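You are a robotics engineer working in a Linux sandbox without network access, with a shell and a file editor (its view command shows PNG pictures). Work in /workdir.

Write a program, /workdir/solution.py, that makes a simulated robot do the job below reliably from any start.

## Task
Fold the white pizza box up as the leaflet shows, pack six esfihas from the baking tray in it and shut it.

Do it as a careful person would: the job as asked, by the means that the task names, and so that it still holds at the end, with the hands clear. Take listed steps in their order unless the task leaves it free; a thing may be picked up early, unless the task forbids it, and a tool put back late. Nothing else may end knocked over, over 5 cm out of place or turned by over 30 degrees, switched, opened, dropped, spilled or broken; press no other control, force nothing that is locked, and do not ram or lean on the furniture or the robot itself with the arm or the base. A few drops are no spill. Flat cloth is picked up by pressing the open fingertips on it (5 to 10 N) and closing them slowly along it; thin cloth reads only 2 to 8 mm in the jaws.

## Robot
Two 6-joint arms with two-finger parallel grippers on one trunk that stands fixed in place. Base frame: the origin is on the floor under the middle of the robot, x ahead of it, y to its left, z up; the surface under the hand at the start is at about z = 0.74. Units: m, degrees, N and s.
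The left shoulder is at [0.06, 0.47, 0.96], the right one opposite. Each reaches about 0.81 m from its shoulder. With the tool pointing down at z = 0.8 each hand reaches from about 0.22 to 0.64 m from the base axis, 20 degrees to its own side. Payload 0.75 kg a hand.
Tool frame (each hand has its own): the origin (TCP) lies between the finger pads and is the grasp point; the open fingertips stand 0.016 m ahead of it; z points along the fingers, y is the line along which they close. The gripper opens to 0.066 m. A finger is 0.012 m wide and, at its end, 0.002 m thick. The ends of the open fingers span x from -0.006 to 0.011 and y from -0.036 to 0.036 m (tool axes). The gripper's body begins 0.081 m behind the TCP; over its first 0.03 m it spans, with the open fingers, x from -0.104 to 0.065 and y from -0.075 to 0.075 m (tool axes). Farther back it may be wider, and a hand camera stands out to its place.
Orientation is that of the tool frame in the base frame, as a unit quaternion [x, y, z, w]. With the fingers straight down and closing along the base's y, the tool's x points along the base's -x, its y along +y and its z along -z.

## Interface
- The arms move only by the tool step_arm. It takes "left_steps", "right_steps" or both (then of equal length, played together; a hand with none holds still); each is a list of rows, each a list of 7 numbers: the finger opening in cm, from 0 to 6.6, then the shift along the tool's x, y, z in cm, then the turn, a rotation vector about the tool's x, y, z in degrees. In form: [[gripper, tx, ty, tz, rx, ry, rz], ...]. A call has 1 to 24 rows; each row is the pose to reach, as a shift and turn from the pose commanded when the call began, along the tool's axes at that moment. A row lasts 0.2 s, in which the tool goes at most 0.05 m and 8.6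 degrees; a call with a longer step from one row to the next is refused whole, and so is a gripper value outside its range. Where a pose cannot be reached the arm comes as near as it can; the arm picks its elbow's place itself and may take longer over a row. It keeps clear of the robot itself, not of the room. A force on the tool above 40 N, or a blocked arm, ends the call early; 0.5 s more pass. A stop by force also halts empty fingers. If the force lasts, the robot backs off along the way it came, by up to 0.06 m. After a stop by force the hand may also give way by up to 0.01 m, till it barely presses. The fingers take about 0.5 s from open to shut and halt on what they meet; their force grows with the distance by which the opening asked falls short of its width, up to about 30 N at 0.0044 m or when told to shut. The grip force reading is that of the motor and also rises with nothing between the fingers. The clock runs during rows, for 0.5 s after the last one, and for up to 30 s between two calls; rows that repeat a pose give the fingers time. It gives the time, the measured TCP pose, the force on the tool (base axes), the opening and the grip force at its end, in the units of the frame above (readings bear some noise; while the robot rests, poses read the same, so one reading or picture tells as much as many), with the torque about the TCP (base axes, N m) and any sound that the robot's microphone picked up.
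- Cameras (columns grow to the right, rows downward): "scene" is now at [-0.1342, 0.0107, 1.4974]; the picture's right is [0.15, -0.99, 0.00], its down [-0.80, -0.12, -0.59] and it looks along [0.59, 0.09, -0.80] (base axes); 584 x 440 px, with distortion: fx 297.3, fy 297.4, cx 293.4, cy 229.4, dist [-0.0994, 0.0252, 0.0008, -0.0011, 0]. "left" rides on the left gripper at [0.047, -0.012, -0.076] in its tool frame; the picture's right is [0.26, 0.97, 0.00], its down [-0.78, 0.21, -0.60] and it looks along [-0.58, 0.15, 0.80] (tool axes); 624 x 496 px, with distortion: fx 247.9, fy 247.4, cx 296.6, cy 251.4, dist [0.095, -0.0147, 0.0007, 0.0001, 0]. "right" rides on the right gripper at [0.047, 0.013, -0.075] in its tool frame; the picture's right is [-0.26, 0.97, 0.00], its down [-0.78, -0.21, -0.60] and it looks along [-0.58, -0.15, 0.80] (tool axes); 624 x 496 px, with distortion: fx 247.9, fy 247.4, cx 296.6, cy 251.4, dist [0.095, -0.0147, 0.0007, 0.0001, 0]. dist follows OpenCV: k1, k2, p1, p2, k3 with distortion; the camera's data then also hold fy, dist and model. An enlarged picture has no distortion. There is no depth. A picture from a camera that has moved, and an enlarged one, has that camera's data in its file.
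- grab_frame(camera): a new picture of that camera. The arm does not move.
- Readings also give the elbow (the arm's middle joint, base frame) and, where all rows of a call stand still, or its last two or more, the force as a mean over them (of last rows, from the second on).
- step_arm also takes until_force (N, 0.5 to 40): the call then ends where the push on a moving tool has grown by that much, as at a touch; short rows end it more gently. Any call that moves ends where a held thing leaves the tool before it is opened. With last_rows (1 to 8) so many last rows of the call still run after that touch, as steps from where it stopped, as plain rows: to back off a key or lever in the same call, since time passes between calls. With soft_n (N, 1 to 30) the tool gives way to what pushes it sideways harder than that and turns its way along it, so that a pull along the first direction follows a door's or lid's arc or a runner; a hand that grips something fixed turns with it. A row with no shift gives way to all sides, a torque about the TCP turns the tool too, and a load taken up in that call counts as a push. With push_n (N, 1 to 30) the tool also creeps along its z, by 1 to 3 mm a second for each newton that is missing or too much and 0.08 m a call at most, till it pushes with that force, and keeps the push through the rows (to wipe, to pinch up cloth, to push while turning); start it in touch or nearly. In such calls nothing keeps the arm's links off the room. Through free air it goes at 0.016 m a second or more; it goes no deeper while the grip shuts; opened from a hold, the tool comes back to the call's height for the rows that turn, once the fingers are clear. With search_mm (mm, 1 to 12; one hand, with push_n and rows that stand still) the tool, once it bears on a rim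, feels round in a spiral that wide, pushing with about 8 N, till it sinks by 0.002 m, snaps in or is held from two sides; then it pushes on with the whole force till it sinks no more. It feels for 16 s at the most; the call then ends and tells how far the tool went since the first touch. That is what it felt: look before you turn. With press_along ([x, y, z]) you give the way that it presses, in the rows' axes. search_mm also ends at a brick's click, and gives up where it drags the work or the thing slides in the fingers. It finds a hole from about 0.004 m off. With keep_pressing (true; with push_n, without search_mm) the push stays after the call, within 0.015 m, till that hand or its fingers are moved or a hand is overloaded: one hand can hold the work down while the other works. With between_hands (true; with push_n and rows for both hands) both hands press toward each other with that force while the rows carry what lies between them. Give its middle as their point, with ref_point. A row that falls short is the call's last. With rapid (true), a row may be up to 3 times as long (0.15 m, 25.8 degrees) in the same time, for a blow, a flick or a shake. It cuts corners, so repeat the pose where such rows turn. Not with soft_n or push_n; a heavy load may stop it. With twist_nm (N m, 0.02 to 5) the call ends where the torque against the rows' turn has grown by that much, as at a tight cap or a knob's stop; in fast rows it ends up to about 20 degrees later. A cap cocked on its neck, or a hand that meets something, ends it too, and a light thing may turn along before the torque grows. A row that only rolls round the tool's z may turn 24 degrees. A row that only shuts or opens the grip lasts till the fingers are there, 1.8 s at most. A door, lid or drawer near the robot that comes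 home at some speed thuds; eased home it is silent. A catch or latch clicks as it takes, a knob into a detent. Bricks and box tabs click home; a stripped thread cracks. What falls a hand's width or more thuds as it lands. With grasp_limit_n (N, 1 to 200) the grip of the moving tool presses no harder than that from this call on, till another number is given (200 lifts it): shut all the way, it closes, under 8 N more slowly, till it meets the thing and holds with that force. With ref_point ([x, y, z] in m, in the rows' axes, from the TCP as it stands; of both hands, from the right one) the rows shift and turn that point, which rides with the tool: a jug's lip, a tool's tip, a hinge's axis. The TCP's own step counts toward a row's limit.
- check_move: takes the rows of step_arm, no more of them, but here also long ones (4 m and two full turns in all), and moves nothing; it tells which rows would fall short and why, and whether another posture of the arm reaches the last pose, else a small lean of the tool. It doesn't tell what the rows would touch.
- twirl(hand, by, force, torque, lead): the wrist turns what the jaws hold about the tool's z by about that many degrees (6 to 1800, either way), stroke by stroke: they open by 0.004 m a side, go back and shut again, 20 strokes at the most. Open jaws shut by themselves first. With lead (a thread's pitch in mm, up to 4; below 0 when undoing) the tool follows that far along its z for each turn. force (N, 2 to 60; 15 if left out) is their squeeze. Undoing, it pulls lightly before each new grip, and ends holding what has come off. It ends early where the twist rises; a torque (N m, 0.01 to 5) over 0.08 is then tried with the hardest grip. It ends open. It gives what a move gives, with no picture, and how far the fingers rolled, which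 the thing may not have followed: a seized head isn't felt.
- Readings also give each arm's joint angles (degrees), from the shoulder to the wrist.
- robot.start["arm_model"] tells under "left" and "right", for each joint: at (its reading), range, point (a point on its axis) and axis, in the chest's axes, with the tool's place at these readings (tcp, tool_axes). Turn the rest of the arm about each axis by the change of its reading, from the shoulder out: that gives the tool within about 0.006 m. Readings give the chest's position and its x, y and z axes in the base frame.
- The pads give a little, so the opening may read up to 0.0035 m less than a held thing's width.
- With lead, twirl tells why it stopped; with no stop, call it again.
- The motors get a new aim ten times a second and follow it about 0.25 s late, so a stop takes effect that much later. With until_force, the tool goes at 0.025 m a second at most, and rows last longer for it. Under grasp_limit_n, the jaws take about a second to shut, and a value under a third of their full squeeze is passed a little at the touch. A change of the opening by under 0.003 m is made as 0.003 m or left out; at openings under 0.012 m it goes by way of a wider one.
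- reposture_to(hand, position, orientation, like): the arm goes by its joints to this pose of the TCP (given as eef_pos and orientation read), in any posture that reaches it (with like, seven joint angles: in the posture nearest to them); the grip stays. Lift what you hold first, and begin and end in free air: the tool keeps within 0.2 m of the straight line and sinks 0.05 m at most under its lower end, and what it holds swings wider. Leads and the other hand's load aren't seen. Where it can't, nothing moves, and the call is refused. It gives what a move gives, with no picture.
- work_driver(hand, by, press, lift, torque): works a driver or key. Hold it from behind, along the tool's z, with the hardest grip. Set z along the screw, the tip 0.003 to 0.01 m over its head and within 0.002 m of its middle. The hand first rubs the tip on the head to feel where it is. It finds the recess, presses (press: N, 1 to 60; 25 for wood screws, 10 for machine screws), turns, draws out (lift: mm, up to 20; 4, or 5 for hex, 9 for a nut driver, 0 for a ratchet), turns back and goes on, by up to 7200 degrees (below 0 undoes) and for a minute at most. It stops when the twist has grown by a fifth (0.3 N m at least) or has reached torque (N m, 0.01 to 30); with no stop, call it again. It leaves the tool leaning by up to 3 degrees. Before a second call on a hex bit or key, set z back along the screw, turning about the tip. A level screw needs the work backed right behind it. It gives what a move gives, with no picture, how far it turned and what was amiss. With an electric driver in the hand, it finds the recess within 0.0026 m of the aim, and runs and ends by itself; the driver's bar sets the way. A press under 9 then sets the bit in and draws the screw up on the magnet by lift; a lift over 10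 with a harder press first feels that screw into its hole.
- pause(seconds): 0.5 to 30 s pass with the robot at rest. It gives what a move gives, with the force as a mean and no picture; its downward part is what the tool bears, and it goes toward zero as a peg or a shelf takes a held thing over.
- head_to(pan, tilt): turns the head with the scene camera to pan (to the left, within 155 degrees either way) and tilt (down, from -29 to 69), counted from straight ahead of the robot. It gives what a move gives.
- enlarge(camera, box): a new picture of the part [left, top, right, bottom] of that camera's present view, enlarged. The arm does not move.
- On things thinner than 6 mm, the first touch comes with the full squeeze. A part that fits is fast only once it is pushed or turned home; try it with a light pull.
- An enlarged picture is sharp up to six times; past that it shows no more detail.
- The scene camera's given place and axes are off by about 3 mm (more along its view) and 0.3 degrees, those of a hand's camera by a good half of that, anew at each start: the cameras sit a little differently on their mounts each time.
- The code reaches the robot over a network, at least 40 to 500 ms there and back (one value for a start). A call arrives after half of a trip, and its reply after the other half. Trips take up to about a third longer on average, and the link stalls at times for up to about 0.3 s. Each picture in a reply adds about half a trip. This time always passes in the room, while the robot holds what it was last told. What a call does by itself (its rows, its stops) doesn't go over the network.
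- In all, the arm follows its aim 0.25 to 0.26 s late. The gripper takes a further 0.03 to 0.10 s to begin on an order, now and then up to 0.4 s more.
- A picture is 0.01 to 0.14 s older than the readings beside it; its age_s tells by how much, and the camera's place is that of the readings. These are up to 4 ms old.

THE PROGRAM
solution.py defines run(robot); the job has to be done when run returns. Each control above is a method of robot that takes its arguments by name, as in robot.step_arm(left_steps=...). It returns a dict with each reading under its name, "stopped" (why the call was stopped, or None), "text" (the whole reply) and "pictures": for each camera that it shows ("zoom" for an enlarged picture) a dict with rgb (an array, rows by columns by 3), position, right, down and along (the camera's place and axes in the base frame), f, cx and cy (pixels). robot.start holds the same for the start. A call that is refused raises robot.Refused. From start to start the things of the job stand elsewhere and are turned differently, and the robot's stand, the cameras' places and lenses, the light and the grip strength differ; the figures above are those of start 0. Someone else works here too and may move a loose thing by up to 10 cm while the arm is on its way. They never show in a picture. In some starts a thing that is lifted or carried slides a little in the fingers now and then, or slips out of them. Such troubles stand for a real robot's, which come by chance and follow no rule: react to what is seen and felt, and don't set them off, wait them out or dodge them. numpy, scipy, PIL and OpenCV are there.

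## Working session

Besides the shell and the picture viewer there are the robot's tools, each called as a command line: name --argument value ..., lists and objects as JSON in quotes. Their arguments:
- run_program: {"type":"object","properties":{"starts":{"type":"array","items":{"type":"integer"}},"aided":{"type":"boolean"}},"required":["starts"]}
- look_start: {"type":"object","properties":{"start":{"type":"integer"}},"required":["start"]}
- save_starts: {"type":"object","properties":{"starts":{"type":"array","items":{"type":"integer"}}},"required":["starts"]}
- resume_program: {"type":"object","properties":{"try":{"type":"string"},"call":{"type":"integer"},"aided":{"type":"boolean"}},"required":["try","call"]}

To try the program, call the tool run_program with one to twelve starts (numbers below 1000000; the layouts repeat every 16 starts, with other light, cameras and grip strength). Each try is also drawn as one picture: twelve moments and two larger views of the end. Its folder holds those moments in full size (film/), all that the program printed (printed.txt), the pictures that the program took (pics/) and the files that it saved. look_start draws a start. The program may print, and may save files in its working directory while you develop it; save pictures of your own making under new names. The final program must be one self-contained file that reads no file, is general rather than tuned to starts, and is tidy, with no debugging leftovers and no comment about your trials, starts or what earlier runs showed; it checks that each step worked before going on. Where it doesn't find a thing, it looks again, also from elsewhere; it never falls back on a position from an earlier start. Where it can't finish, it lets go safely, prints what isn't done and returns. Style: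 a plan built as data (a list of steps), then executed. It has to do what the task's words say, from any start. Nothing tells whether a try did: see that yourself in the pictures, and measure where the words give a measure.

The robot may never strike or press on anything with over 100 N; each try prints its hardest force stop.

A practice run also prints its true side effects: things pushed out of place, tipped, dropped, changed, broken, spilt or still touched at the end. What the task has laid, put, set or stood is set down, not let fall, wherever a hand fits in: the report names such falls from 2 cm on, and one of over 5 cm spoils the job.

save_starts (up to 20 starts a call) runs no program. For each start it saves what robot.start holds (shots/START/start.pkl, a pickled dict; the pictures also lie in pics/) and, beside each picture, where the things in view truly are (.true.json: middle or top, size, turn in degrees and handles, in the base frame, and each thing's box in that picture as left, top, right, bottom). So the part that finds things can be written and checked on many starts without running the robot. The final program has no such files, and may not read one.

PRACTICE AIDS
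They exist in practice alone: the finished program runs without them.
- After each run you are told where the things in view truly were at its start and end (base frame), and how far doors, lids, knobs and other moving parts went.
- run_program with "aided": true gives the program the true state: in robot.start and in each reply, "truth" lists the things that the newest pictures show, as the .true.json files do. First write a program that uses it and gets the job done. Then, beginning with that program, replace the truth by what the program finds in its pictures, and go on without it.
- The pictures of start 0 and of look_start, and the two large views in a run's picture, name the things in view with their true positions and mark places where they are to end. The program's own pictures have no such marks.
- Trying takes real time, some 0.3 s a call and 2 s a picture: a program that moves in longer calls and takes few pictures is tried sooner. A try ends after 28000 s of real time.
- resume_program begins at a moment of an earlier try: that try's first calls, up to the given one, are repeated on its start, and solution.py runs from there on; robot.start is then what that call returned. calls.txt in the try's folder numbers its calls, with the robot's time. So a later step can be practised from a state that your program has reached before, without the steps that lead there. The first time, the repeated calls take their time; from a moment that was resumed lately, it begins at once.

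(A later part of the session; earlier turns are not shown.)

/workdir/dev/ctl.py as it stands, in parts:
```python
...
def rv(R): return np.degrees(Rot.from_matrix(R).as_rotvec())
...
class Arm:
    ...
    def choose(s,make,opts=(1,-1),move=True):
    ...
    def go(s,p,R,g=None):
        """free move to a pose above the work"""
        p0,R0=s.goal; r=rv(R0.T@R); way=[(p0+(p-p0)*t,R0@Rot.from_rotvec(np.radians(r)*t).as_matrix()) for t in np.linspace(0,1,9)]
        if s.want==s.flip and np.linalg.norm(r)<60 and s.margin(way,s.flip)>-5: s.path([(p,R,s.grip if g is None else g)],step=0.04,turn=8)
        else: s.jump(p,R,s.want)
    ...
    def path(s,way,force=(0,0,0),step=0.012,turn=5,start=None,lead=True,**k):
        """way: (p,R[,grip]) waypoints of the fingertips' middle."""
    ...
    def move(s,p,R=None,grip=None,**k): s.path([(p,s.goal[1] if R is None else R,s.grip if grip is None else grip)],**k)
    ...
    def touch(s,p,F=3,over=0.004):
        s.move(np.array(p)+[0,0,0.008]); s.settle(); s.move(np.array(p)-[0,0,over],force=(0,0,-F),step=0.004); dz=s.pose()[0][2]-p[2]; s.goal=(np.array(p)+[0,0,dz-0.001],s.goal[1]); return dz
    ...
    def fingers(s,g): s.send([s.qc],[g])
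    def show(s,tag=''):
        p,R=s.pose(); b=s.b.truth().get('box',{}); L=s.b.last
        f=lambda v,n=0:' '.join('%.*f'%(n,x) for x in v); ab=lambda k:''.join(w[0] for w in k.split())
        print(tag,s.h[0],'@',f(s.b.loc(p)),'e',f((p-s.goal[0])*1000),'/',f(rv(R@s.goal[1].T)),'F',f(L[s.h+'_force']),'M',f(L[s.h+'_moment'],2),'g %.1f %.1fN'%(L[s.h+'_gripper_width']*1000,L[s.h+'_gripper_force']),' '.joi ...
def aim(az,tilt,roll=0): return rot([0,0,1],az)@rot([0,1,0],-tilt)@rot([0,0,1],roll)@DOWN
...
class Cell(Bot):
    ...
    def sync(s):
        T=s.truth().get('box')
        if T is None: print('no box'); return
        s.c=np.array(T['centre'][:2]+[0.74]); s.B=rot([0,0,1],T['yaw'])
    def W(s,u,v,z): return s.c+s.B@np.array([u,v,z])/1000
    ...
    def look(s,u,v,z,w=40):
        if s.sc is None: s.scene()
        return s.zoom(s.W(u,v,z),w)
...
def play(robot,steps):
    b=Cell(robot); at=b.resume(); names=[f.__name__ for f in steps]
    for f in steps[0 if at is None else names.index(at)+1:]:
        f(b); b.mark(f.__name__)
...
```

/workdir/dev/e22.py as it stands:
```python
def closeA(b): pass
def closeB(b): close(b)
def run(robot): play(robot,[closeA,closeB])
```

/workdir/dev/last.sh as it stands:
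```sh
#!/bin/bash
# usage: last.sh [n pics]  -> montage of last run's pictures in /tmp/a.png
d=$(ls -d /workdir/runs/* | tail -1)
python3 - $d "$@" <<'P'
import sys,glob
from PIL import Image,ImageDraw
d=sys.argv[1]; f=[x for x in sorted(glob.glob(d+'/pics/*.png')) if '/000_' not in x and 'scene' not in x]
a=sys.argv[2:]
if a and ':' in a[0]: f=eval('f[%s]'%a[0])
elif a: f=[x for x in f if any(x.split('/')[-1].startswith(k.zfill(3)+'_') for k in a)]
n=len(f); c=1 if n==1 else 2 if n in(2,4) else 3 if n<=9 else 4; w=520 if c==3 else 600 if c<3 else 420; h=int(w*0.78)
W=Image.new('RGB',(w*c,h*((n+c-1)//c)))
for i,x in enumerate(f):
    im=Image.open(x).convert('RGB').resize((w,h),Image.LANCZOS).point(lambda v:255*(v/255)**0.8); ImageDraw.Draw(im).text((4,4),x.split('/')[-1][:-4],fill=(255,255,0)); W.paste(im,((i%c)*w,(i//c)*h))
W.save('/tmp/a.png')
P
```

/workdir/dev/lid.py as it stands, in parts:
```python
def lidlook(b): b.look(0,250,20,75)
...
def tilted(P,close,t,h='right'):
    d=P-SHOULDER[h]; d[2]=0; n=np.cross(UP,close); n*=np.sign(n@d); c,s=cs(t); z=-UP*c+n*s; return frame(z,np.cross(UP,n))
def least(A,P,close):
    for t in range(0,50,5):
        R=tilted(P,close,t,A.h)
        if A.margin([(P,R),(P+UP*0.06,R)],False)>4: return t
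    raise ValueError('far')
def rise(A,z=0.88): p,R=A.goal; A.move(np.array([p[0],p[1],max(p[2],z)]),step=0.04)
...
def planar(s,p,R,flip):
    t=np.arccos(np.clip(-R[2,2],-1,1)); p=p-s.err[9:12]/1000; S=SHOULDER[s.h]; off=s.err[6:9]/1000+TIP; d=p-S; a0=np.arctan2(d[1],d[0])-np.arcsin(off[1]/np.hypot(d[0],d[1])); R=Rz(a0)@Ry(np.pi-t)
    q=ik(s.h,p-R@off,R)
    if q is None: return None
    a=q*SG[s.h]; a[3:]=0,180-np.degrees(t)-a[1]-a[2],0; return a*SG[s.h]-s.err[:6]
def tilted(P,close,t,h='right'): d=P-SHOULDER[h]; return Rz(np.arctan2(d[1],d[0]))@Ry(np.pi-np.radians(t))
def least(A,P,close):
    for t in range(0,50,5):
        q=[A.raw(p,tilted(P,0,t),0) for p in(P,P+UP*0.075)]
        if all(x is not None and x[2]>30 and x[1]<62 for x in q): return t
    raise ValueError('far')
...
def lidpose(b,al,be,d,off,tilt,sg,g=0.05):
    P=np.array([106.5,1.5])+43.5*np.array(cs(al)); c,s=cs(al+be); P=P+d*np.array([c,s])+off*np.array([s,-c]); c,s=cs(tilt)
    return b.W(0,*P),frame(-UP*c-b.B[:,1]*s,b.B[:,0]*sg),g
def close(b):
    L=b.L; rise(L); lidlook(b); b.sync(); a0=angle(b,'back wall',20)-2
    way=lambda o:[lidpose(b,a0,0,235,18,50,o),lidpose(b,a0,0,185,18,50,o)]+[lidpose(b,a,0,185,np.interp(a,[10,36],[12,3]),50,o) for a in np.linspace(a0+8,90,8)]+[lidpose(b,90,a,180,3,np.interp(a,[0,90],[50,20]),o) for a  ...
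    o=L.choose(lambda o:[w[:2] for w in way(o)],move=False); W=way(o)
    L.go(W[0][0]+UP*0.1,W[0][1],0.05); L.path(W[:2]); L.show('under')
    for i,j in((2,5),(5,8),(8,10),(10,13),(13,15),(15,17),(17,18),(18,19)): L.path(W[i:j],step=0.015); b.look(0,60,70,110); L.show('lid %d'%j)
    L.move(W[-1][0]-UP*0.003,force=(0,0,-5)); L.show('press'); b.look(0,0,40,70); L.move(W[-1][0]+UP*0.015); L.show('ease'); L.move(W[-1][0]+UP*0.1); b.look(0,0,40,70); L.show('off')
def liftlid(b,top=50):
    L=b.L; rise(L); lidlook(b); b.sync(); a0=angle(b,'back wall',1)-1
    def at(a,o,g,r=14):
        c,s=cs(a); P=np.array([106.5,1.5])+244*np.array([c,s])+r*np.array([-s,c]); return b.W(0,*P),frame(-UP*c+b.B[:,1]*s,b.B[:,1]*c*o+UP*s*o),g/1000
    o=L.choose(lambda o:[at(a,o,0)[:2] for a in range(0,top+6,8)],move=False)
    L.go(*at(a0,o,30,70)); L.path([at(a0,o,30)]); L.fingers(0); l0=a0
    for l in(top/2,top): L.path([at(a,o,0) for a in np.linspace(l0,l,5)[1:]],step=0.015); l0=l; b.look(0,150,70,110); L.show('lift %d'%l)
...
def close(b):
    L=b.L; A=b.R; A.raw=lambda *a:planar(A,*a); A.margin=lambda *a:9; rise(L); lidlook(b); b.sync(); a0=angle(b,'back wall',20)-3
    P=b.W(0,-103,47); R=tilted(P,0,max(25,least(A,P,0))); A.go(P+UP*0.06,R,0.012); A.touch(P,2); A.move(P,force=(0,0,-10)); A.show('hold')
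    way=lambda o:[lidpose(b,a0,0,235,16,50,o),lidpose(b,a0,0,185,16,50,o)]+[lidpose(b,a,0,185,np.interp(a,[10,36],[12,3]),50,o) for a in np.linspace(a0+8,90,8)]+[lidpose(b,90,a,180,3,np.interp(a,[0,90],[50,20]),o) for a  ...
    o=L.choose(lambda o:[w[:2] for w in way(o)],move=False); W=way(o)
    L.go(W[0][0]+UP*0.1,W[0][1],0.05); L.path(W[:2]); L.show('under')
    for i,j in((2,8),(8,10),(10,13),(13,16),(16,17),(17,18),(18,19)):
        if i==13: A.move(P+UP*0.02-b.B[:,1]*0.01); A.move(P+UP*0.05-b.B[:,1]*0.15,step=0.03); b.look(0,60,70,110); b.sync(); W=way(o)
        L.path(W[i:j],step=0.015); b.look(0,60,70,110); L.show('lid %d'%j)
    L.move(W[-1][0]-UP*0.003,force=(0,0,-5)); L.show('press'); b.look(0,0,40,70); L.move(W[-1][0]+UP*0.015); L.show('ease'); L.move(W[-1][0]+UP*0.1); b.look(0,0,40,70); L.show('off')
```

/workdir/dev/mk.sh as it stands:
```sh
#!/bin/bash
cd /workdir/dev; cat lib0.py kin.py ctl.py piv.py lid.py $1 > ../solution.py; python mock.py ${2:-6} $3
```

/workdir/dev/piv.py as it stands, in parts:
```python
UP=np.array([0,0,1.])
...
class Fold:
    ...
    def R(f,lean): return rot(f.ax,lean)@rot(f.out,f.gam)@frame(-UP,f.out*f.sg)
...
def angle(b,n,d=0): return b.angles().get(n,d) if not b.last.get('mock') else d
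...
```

resume_program --try "069_start6" --call 620 --aided true

```text
start 6: the program ran to its end; ended at 1143 s after 33 calls; force stops 0; side effects: none; picture: runs/070_start6/film.png
truly, at the start (base frame, m): white pizza box middle [0.413, 0.142, 0.741], turned 1.0 degrees; esfiha middle [0.474, -0.345, 0.753], turned 1.0 degrees; white pizza box inside top [0.412, 0.144, 0.743], turned 1.0 degrees; esfiha middle [0.397, -0.318, 0.753], turned 51.0 degrees; esfiha middle [0.502, -0.268, 0.753], turned -99.0 degrees; esfiha middle [0.452, -0.163, 0.753], turned -149.0 degrees; esfiha middle [0.424, -0.24, 0.753], turned -49.0 degrees; esfiha middle [0.529, -0.19, 0.753], turned 161.0 degrees; white pizza box front wall middle [0.415, 0.014, 0.741], turned to -0.0 degrees (shut 90.0, open 0.0); white pizza box left front ear middle [0.292, 0.01, 0.741], turned to 0.0 degrees (shut 90.0, open 0.0); white pizza box wall top middle [0.416, -0.011, 0.741], turned to 0.0 degrees (shut 90.0, open 0.0); white pizza box inner wall middle [0.416, -0.035, 0.741], turned to 0.0 degrees (shut 90.0, open 0.0); white pizza box left side middle [0.289, 0.14, 0.741], turned to 0.0 degrees (shut 90.0, open 0.0); white pizza box right front ear middle [0.538, 0.014, 0.741], turned to 0.0 degrees (shut 90.0, open 0.0); white pizza box right side middle [0.536, 0.145, 0.741], turned to 0.0 degrees (shut 90.0, open 0.0); baking tray middle [0.463, -0.254, 0.744], turned 161.0 degrees
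truly, at the end (base frame, m): white pizza box middle [0.341, 0.082, 0.741], turned 0.0 degrees; esfiha middle [0.386, 0.147, 0.752], turned -120.0 degrees; white pizza box inside top [0.341, 0.084, 0.743], turned 0.0 degrees; esfiha middle [0.297, 0.148, 0.752], turned -162.0 degrees; esfiha middle [0.384, 0.089, 0.752], turned -19.0 degrees; esfiha middle [0.293, 0.089, 0.752], turned -54.0 degrees; esfiha middle [0.385, 0.034, 0.752], turned 84.0 degrees; esfiha middle [0.293, 0.031, 0.752], turned 51.0 degrees; white pizza box wall top middle [0.341, -0.021, 0.785], turned to 87.3 degrees (shut 90.0, open 0.0); white pizza box inner wall middle [0.341, -0.018, 0.764], turned to 91.7 degrees (shut 90.0, open 0.0); white pizza box front wall middle [0.341, -0.025, 0.763], turned to 89.3 degrees (shut 90.0, open 0.0); white pizza box right front ear middle [0.416, -0.022, 0.763], turned to 89.5 degrees (shut 90.0, open 0.0); white pizza box left front ear middle [0.266, -0.021, 0.763], turned to 89.5 degrees (shut 90.0, open 0.0); baking tray middle [0.463, -0.254, 0.744], turned 160.0 degrees; white pizza box left side middle [0.24, 0.083, 0.763], turned to 89.6 degrees (shut 90.0, open 0.0); white pizza box right side middle [0.443, 0.082, 0.763], turned to 88.9 degrees (shut 90.0, open 0.0)
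truly, parts that move: white pizza box front wall turns from 90 (shut) to 0 (open) degrees: -0 at the start, -0 to 89.3 on the way, 89.3 at the end; white pizza box left front ear turns from 90 (shut) to 0 (open) degrees: 0 at the start, 0 to 89.5 on the way, 89.5 at the end; white pizza box wall top turns from 90 (shut) to 0 (open) degrees: 0 at the start, 0 to 87.3 on the way, 87.3 at the end; white pizza box inner wall turns from 90 (shut) to 0 (open) degrees: 0 at the start, 0 to 91.7 on the way, 91.7 at the end; white pizza box left side turns from 90 (shut) to 0 (open) degrees: 0 at the start, 0 to 89.6 on the way, 89.6 at the end; white pizza box right front ear turns from 90 (shut) to 0 (open) degrees: 0 at the start, 0 to 89.5 on the way, 89.5 at the end; white pizza box right side turns from 90 (shut) to 0 (open) degrees: 0 at the start, 0 to 88.9 on the way, 88.9 at the end; white pizza box right back ear turns from 90 (shut) to 0 (open) degrees: 85.4 at the start, 85.4 to 85.8 on the way, 85.8 at the end
hold r @ -2 -110 40 e -2 -7 -7 / -2 1 0 F 2 4 0 M 0.05 0.10 -0.04 g 64.7 0.0N wt=87 fw=89 iw=92 rfe=90 ls=90 rs=89 lbe=86 rbe=86 box 341 91 741 0.0  
choose 15 0 0
under l @ -1 331 54 e -1 1 0 / -0 -0 -1 F 1 2 2 M -0.06 0.06 -0.16 g 50.2 0.1N wt=87 iw=92 fw=89 lf=106 rfe=90 l=-3 rlw=89 llw=90 box 341 83 741 0.0  
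lid 8 l @ -1 182 217 e -1 0 -1 / 0 -0 0 F -2 0 -4 M 0.04 -0.09 -0.07 g 50.2 0.1N wt=87 iw=92 fw=89 rfe=90 ls=90 rs=89 llw=90 box 341 82 741 0.0  
lid 10 l @ -1 110 229 e -1 1 -1 / 0 -0 -0 F -5 3 -0 M 0.10 -0.05 -0.14 g 50.2 0.0N wt=87 iw=92 fw=89 lfe=90 rfe=90 ls=90 rs=89 lbe=86 box 341 82 741 0.0  
lid 13 l @ 0 20 203 e 0 1 0 / -0 0 -0 F -4 4 -0 M -0.05 0.02 -0.05 g 50.2 0.1N wt=87 iw=92 fw=89 lfe=90 rfe=90 ls=90 rs=89 lbe=86 box 341 82 741 0.0  
lid 16 l @ -2 -49 139 e -2 -1 1 / -0 -0 -0 F -4 6 0 M 0.00 0.08 -0.09 g 50.2 0.0N wt=87 iw=92 fw=89 lfe=90 rfe=90 ls=90 rs=89 box 341 82 741 0.0  
lid 17 l @ -1 -62 110 e -1 0 1 / -0 -0 0 F -4 6 1 M -0.02 -0.03 -0.01 g 50.2 0.1N wt=87 iw=92 fw=89 lfe=90 rfe=90 ls=90 rs=89 box 341 82 741 0.0  
lid 18 l @ -0 -69 80 e -0 1 1 / -0 0 0 F -3 6 1 M 0.00 0.05 -0.11 g 50.2 0.1N wt=87 iw=92 fw=89 lfe=90 rfe=90 ls=90 rs=89 box 341 82 741 0.0  
lid 19 l @ -1 -73 48 e -1 1 -0 / -0 0 0 F -4 7 1 M -0.03 0.06 -0.07 g 50.2 0.1N wt=87 iw=92 fw=89 lfe=90 rfe=90 ls=90 rs=89 box 341 82 741 0.0  
press l @ -2 -72 40 e -2 1 -5 / 0 -0 -0 F -0 -0 2 M 0.12 0.07 0.01 g 50.2 0.0N wt=87 iw=92 fw=89 lfe=90 rfe=90 ls=90 rs=89 box 341 82 741 0.0  
ease l @ 0 -74 64 e 0 -0 1 / -0 -0 0 F -0 -0 -4 M -0.07 -0.07 -0.01 g 50.2 0.1N wt=87 iw=92 fw=89 rfe=90 lfe=90 rs=89 ls=90 box 341 82 741 0.0  
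off l @ -0 -72 148 e -0 2 0 / 0 0 0 F 0 -1 -3 M 0.05 -0.04 0.00 g 50.2 0.0N wt=87 iw=92 fw=89 lfe=90 rfe=90 ls=90 rs=89 box 341 82 741 0.0  
MARK closeB clock 1142.9
```

```bash
cd /workdir/dev; python3 - <<'E'
s=open('lid.py').read()
s=s.replace("A.go(P+UP*0.06,R,0.012); A.touch(P,2); A.move(P,force=(0,0,-10)); A.show('hold')","A.go(P+UP*0.06,R); A.fingers(0); A.touch(P,2); A.move(P,force=(0,0,-10)); A.show('hold')")
s=s.replace("rise(L); lidlook(b); b.sync(); a0=angle(b,'back wall',20)-3\n","rise(L); b.sync(); b.look(0,200,20,40); a0=angle(b,'back wall',8)-3; print(a0)\n")
s=s.replace("L.path(W[i:j],step=0.015); b.look(0,60,70,110); L.show('lid %d'%j)","L.path(W[i:j],step=0.015); b.look(0,100,120,60); L.show('lid %d'%j)")
s=s.replace("L.show('press'); b.look(0,0,40,70); L.move(W[-1][0]+UP*0.015); L.show('ease'); L.move(W[-1][0]+UP*0.1); b.look(0,0,40,70); L.show('off')","b.look(0,60,45,50); L.show('press'); L.move(W[-1][0]+UP*0.015); L.show('ease'); L.move(W[-1][0]+UP*0.1); b.look(0,60,45,50); L.show('off')")
open('lid.py','w').write(s)
s=open('ctl.py').read()
s=s.replace("'e',f((p-s.goal[0])*1000),'/',f(rv(R@s.goal[1].T)),'F',f(L[s.h+'_force']),'M',f(L[s.h+'_moment'],2),","'e',f((p-s.goal[0])*1000),'F',f(L[s.h+'_force']),")
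open('ctl.py','w').write(s)
E
./mk.sh e22.py 6 0.342,0.094,0
```

```text
mock ok, calls 23 ['15 -1 0']
```

resume_program --try "069_start6" --call 620 --aided true

```text
start 6: the program ran to its end; ended at 1148 s after 35 calls; force stops 0; side effects: esfiha box lid is still touched; picture: runs/071_start6/film.png
truly, at the start (base frame, m): white pizza box middle [0.413, 0.142, 0.741], turned 1.0 degrees; esfiha middle [0.474, -0.345, 0.753], turned 1.0 degrees; white pizza box inside top [0.412, 0.144, 0.743], turned 1.0 degrees; esfiha middle [0.397, -0.318, 0.753], turned 51.0 degrees; esfiha middle [0.502, -0.268, 0.753], turned -99.0 degrees; esfiha middle [0.452, -0.163, 0.753], turned -149.0 degrees; esfiha middle [0.424, -0.24, 0.753], turned -49.0 degrees; esfiha middle [0.529, -0.19, 0.753], turned 161.0 degrees; white pizza box front wall middle [0.415, 0.014, 0.741], turned to -0.0 degrees (shut 90.0, open 0.0); white pizza box left front ear middle [0.292, 0.01, 0.741], turned to 0.0 degrees (shut 90.0, open 0.0); white pizza box wall top middle [0.416, -0.011, 0.741], turned to 0.0 degrees (shut 90.0, open 0.0); white pizza box inner wall middle [0.416, -0.035, 0.741], turned to 0.0 degrees (shut 90.0, open 0.0); white pizza box left side middle [0.289, 0.14, 0.741], turned to 0.0 degrees (shut 90.0, open 0.0); white pizza box right front ear middle [0.538, 0.014, 0.741], turned to 0.0 degrees (shut 90.0, open 0.0); white pizza box right side middle [0.536, 0.145, 0.741], turned to 0.0 degrees (shut 90.0, open 0.0); baking tray middle [0.463, -0.254, 0.744], turned 161.0 degrees
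truly, at the end (base frame, m): white pizza box middle [0.349, 0.078, 0.741], turned 1.0 degrees; esfiha middle [0.392, 0.144, 0.752], turned -118.0 degrees; white pizza box inside top [0.349, 0.079, 0.743], turned 1.0 degrees; esfiha middle [0.304, 0.143, 0.752], turned -161.0 degrees; esfiha middle [0.391, 0.086, 0.752], turned -18.0 degrees; esfiha middle [0.301, 0.084, 0.752], turned -53.0 degrees; esfiha middle [0.393, 0.031, 0.752], turned 85.0 degrees; esfiha middle [0.302, 0.026, 0.752], turned 52.0 degrees; white pizza box lid flap middle [0.35, 0.005, 0.874], turned to 84.2 degrees (shut 90.0, open 0.0); white pizza box lid middle [0.349, 0.102, 0.836], turned to 66.8 degrees (shut 90.0, open 0.0); white pizza box wall top middle [0.35, -0.026, 0.784], turned to 93.9 degrees (shut 90.0, open 0.0); white pizza box left lid wing middle [0.252, 0.09, 0.823], turned to 90.0 degrees (shut 90.0, open 0.0); white pizza box right lid wing middle [0.446, 0.093, 0.823], turned to 88.7 degrees (shut 90.0, open 0.0); white pizza box inner wall middle [0.35, -0.022, 0.763], turned to 85.1 degrees (shut 90.0, open 0.0); white pizza box front wall middle [0.35, -0.029, 0.763], turned to 89.3 degrees (shut 90.0, open 0.0); white pizza box left side middle [0.247, 0.076, 0.763], turned to 89.6 degrees (shut 90.0, open 0.0)
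truly, parts that move: white pizza box front wall turns from 90 (shut) to 0 (open) degrees: -0 at the start, -0 to 90.6 on the way, 89.3 at the end; white pizza box left front ear turns from 90 (shut) to 0 (open) degrees: 0 at the start, 0 to 89.5 on the way, 89.5 at the end; white pizza box wall top turns from 90 (shut) to 0 (open) degrees: 0 at the start, 0 to 93.9 on the way, 93.9 at the end; white pizza box inner wall turns from 90 (shut) to 0 (open) degrees: 0 at the start, 0 to 91.8 on the way, 85.1 at the end; white pizza box left side turns from 90 (shut) to 0 (open) degrees: 0 at the start, 0 to 89.6 on the way, 89.6 at the end; white pizza box right front ear turns from 90 (shut) to 0 (open) degrees: 0 at the start, 0 to 0 on the way, 0 at the end; white pizza box right side turns from 90 (shut) to 0 (open) degrees: 0 at the start, 0 to 88.9 on the way, 88.9 at the end; white pizza box right back ear turns from 90 (shut) to 0 (open) degrees: 85.8 at the start, 85.8 to 85.8 on the way, 85.8 at the end
5
hold r @ -2 -108 43 e -2 -5 -4 F -1 -4 7 g 0.0 16.2N wt=87 fw=89 iw=92 ls=90 rs=89 lbe=86 rbe=86 bw=8 box 342 95 741 0.0  
choose 15 -1 0
under l @ 2 350 6 e 2 14 1 F 2 13 -4 g 50.2 0.4N wt=87 lf=90 fw=91 iw=92 l=-4 rlw=89 llw=90 ls=90 box 343 92 741 0.0  
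lid 8 l @ -1 197 211 e -1 3 -2 F 1 2 -4 g 50.2 0.1N wt=87 lf=90 fw=91 iw=92 l=12 llw=90 rlw=89 ls=90 box 343 91 741 0.0  
lid 10 l @ 1 111 228 e 1 1 -2 F -5 4 0 g 50.2 0.1N wt=87 fw=91 lf=90 iw=92 l=12 llw=90 rlw=89 ls=90 box 343 91 741 0.0  
lid 13 l @ -0 20 203 e -0 1 1 F -4 4 -1 g 50.2 0.1N wt=87 fw=91 iw=92 lf=90 l=29 llw=90 rlw=89 ls=90 box 343 91 741 0.0  
lid 16 l @ -0 -48 137 e -0 -0 -0 F -5 6 1 g 49.8 0.1N lf=90 l=59 wt=87 llw=90 rlw=89 iw=92 fw=89 ls=90 box 343 91 741 0.0  
lid 17 l @ -0 -61 111 e -0 1 2 F -3 6 1 g 50.2 0.0N lf=90 l=68 wt=87 iw=92 fw=89 llw=90 rlw=89 ls=90 box 343 91 741 0.0  
lid 18 l @ -0 -70 82 e -0 0 3 F -4 7 2 g 50.2 0.0N lf=90 wt=87 l=78 iw=92 fw=89 llw=90 rlw=89 ls=90 box 343 91 741 0.0  
lid 19 l @ 7 -84 78 e 7 -11 30 F -6 14 23 g 50.8 2.0N lf=90 wt=87 l=79 iw=92 fw=89 llw=90 rlw=89 ls=90 box 349 78 741 1.0  
press l @ 7 -85 78 e 7 -11 33 F 0 3 35 g 50.8 1.9N lf=90 wt=92 l=79 iw=87 fw=89 llw=90 rlw=89 ls=90 box 349 78 741 1.0  
ease l @ 6 -80 78 e 6 -7 15 F 3 -1 2 g 49.8 0.0N lf=84 wt=94 l=84 iw=85 fw=89 llw=90 rlw=89 ls=90 box 349 78 741 1.0  
off l @ 1 -73 148 e 1 0 -0 F 1 0 -4 g 50.2 0.0N lf=84 l=67 wt=94 llw=90 rlw=89 iw=85 fw=89 ls=90 box 349 78 741 1.0  
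MARK closeB clock 1147.9
```

```bash
cd /workdir/dev; ./last.sh -6:; grep "on the way" ../runs/071_start6/*.txt | head -2
```

```text
(no output)
```

View /tmp/a.png

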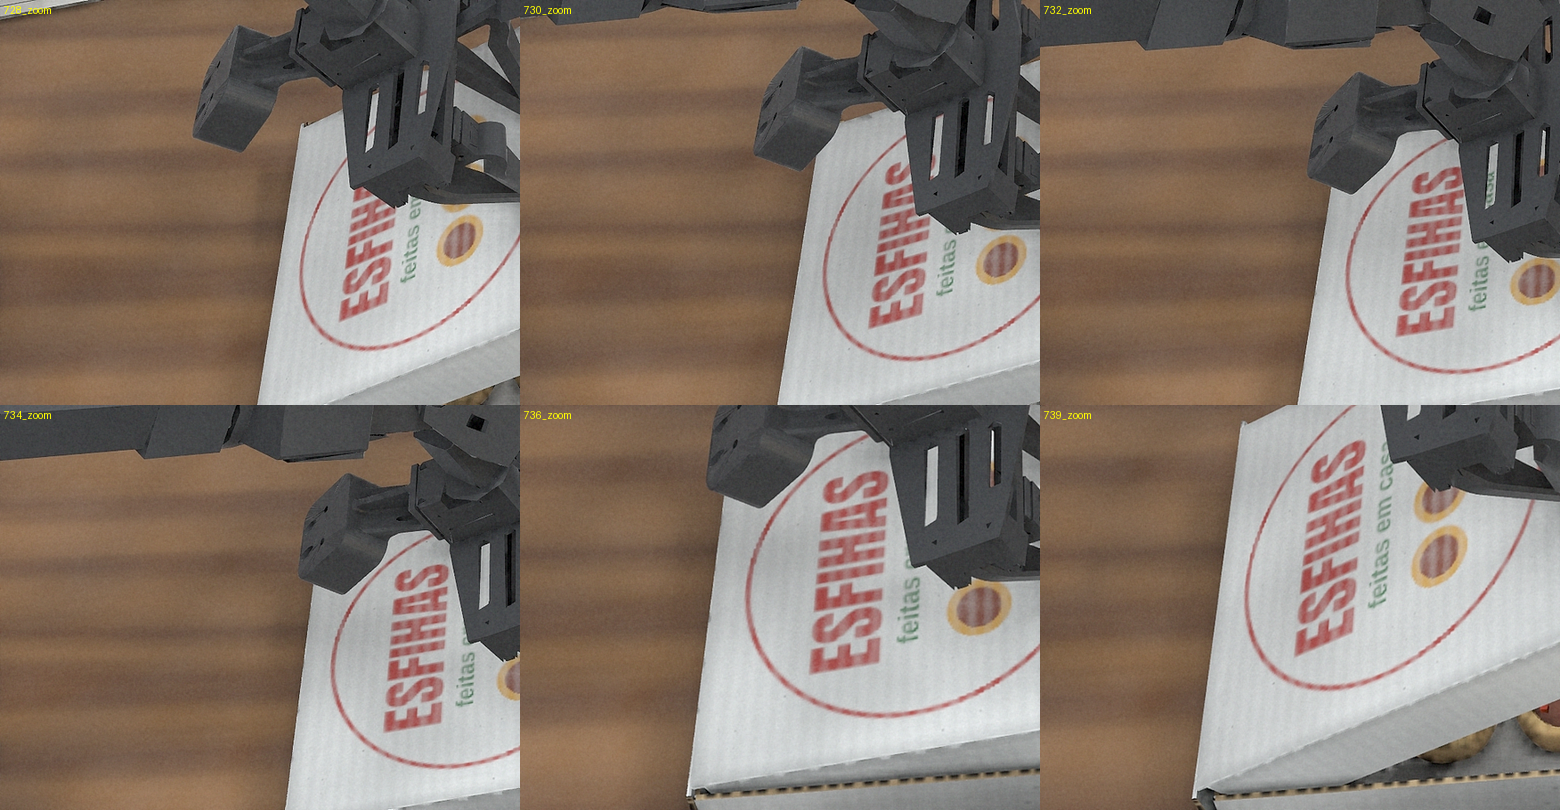

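```bash
cd /workdir/dev
python3 - <<'E'
s=open('lid.py').read()
s=s[:s.rindex('def close(b):')]+'''def close(b):
    L=b.L; A=b.R; A.raw=lambda *a:planar(A,*a); A.margin=lambda *a:9; rise(L); b.sync(); b.look(0,200,20,40); a0=angle(b,'back wall',8)-3
    P=b.W(0,-101,47); R=tilted(P,0,max(25,least(A,P,0))); A.go(P+UP*0.06,R); A.fingers(0); A.touch(P,2); A.move(P,force=(0,0,-10))
    way=lambda o:[lidpose(b,a0,0,235,14,50,o),lidpose(b,a0,0,192,14,50,o)]+[lidpose(b,a,0,185,np.interp(a,[10,36],[12,3]),50,o) for a in np.linspace(a0+8,90,8)]+[lidpose(b,90,a,180,3,np.interp(a,[0,90],[50,20]),o) for a in range(10,61,10)]
    o=L.choose(lambda o:[w[:2] for w in way(o)],move=False); W=way(o)
    L.go(W[0][0]+UP*0.1,W[0][1],0.05); L.path(W[:13],step=0.015); A.move(P+UP*0.02-b.B[:,1]*0.01); A.move(P+UP*0.05-b.B[:,1]*0.15,step=0.03); b.look(0,60,70,110); b.sync(); L.path(way(o)[13:],step=0.015); L.sg=o
def home(b):
    L=b.L; o=L.sg
    def rep(t): b.look(0,110,40,25); a=angle(b,'back wall',-1); b.look(0,-40,45,50); L.show('%s bw=%.0f'%(t,a))
    for al,be,d,F in((88,70,120,1),(86,80,70,2),(85,88,50,3),(87,90,60,4),(90,90,120,4),(90,90,175,4),(90,90,175,12)):
        L.path([lidpose(b,al,be,d,2,25,o)],force=(0,0,-F),step=0.006); rep('%d %d'%(be,d))
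    P=L.goal[0]; L.move(P+UP*0.02); rep('ease'); L.move(P+UP*0.1); rep('off')
'''
open('lid.py','w').write(s)
E
cat > e22.py <<'E'
def closeA(b): pass
def closeB(b): close(b)
def homeL(b): home(b)
def run(robot): play(robot,[closeA,closeB,homeL])
E
./mk.sh e22.py 6 0.342,0.094,0
```

```text
mock ok, calls 24 ['15 -1 0']
```

resume_program --try "069_start6" --call 620 --aided true

```text
start 6: the program ran to its end; ended at 1157 s after 43 calls; force stops 0; side effects: esfiha box lid is still touched; picture: runs/072_start6/film.png
truly, at the start (base frame, m): white pizza box middle [0.413, 0.142, 0.741], turned 1.0 degrees; esfiha middle [0.474, -0.345, 0.753], turned 1.0 degrees; white pizza box inside top [0.412, 0.144, 0.743], turned 1.0 degrees; esfiha middle [0.397, -0.318, 0.753], turned 51.0 degrees; esfiha middle [0.502, -0.268, 0.753], turned -99.0 degrees; esfiha middle [0.452, -0.163, 0.753], turned -149.0 degrees; esfiha middle [0.424, -0.24, 0.753], turned -49.0 degrees; esfiha middle [0.529, -0.19, 0.753], turned 161.0 degrees; white pizza box front wall middle [0.415, 0.014, 0.741], turned to -0.0 degrees (shut 90.0, open 0.0); white pizza box left front ear middle [0.292, 0.01, 0.741], turned to 0.0 degrees (shut 90.0, open 0.0); white pizza box wall top middle [0.416, -0.011, 0.741], turned to 0.0 degrees (shut 90.0, open 0.0); white pizza box inner wall middle [0.416, -0.035, 0.741], turned to 0.0 degrees (shut 90.0, open 0.0); white pizza box left side middle [0.289, 0.14, 0.741], turned to 0.0 degrees (shut 90.0, open 0.0); white pizza box right front ear middle [0.538, 0.014, 0.741], turned to 0.0 degrees (shut 90.0, open 0.0); white pizza box right side middle [0.536, 0.145, 0.741], turned to 0.0 degrees (shut 90.0, open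 0.0); baking tray middle [0.463, -0.254, 0.744], turned 161.0 degrees
truly, at the end (base frame, m): white pizza box middle [0.346, 0.007, 0.741], turned -3.0 degrees; esfiha middle [0.394, 0.068, 0.752], turned -123.0 degrees; white pizza box inside top [0.346, 0.008, 0.743], turned -3.0 degrees; esfiha middle [0.306, 0.075, 0.752], turned -165.0 degrees; esfiha middle [0.389, 0.01, 0.752], turned -22.0 degrees; esfiha middle [0.298, 0.016, 0.752], turned -57.0 degrees; esfiha middle [0.387, -0.045, 0.752], turned 80.0 degrees; esfiha middle [0.294, -0.043, 0.752], turned 47.0 degrees; white pizza box lid middle [0.349, 0.05, 0.853], turned to 61.2 degrees (shut 90.0, open 0.0); white pizza box lid flap middle [0.344, -0.035, 0.91], turned to 91.2 degrees (shut 90.0, open 0.0); white pizza box wall top middle [0.34, -0.097, 0.785], turned to 87.1 degrees (shut 90.0, open 0.0); white pizza box left lid wing middle [0.251, 0.042, 0.843], turned to 89.7 degrees (shut 90.0, open 0.0); white pizza box front wall middle [0.34, -0.1, 0.763], turned to 89.3 degrees (shut 90.0, open 0.0); white pizza box inner wall middle [0.34, -0.093, 0.764], turned to 91.9 degrees (shut 90.0, open 0.0); white pizza box right lid wing middle [0.445, 0.031, 0.843], turned to 88.6 degrees (shut 90.0, open 0.0); white pizza box back wall middle [0.353, 0.118, 0.762], turned to 75.5 degrees (shut 90.0, open 0.0)
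truly, parts that move: white pizza box front wall turns from 90 (shut) to 0 (open) degrees: -0 at the start, -0 to 90.3 on the way, 89.3 at the end; white pizza box left front ear turns from 90 (shut) to 0 (open) degrees: 0 at the start, 0 to 89.5 on the way, 89.5 at the end; white pizza box wall top turns from 90 (shut) to 0 (open) degrees: 0 at the start, 0 to 87.3 on the way, 87.1 at the end; white pizza box inner wall turns from 90 (shut) to 0 (open) degrees: 0 at the start, 0 to 91.9 on the way, 91.9 at the end; white pizza box left side turns from 90 (shut) to 0 (open) degrees: 0 at the start, 0 to 89.6 on the way, 89.6 at the end; white pizza box right front ear turns from 90 (shut) to 0 (open) degrees: 0 at the start, 0 to 0 on the way, 0 at the end; white pizza box right side turns from 90 (shut) to 0 (open) degrees: 0 at the start, 0 to 89.2 on the way, 89.2 at the end; white pizza box right back ear turns from 90 (shut) to 0 (open) degrees: 85.8 at the start, 85.8 to 90 on the way, 90 at the end
choose 15 -1 0
MARK closeB clock 1130.4
70 120 bw=91 l @ -1 -3 92 e -1 -0 0 F 1 -2 3 g 50.2 0.4N l=67 lf=90 llw=90 rlw=89 wt=87 ls=90 bw=91 rs=89 box 344 91 741 0.0  
80 70 bw=88 l @ -2 42 64 e -2 -0 1 F 4 -5 -1 g 50.2 0.1N l=77 bw=88 lbe=89 llw=90 rbe=89 rlw=89 ls=90 rs=89 box 344 91 741 0.0  
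88 50 bw=86 l @ -2 60 52 e -2 -1 -0 F 1 -3 5 g 50.2 0.0N l=88 bw=86 lbe=89 rbe=89 llw=90 rlw=89 ls=90 rs=89 box 344 93 741 0.0  
90 60 bw=91 l @ -1 53 47 e -1 4 -3 F -4 6 4 g 49.8 0.1N l=90 bw=91 lbe=90 rbe=90 llw=90 rlw=89 ls=90 rs=89 box 344 92 741 0.0  
90 120 bw=91 l @ 1 -8 45 e 1 5 -2 F -4 7 7 g 50.2 0.1N l=91 bw=91 llw=90 lbe=90 rbe=90 rlw=89 ls=90 rs=89 box 346 55 741 -2.0  
90 175 bw=91 l @ 3 -63 45 e 3 6 -2 F -4 8 5 g 50.2 0.0N l=91 bw=91 wt=87 llw=90 rlw=89 fw=89 ls=90 lbe=90 box 346 7 741 -3.0  
90 175 bw=91 l @ 3 -63 44 e 3 6 -3 F -2 8 14 g 50.2 0.1N l=91 bw=91 wt=87 llw=90 rlw=89 ls=90 fw=89 lbe=90 box 346 7 741 -3.0  
ease bw=86 l @ 1 -68 68 e 1 1 1 F 2 2 -3 g 50.2 0.0N l=82 lf=91 wt=87 llw=90 bw=86 rlw=89 fw=89 iw=92 box 346 7 741 -3.0  
off bw=76 l @ -1 -69 146 e -1 -0 -1 F 0 -0 -4 g 50.2 0.0N l=61 lf=91 wt=87 llw=90 fw=89 iw=92 rlw=89 bw=76 box 346 7 741 -3.0  
MARK homeL clock 1156.2
```

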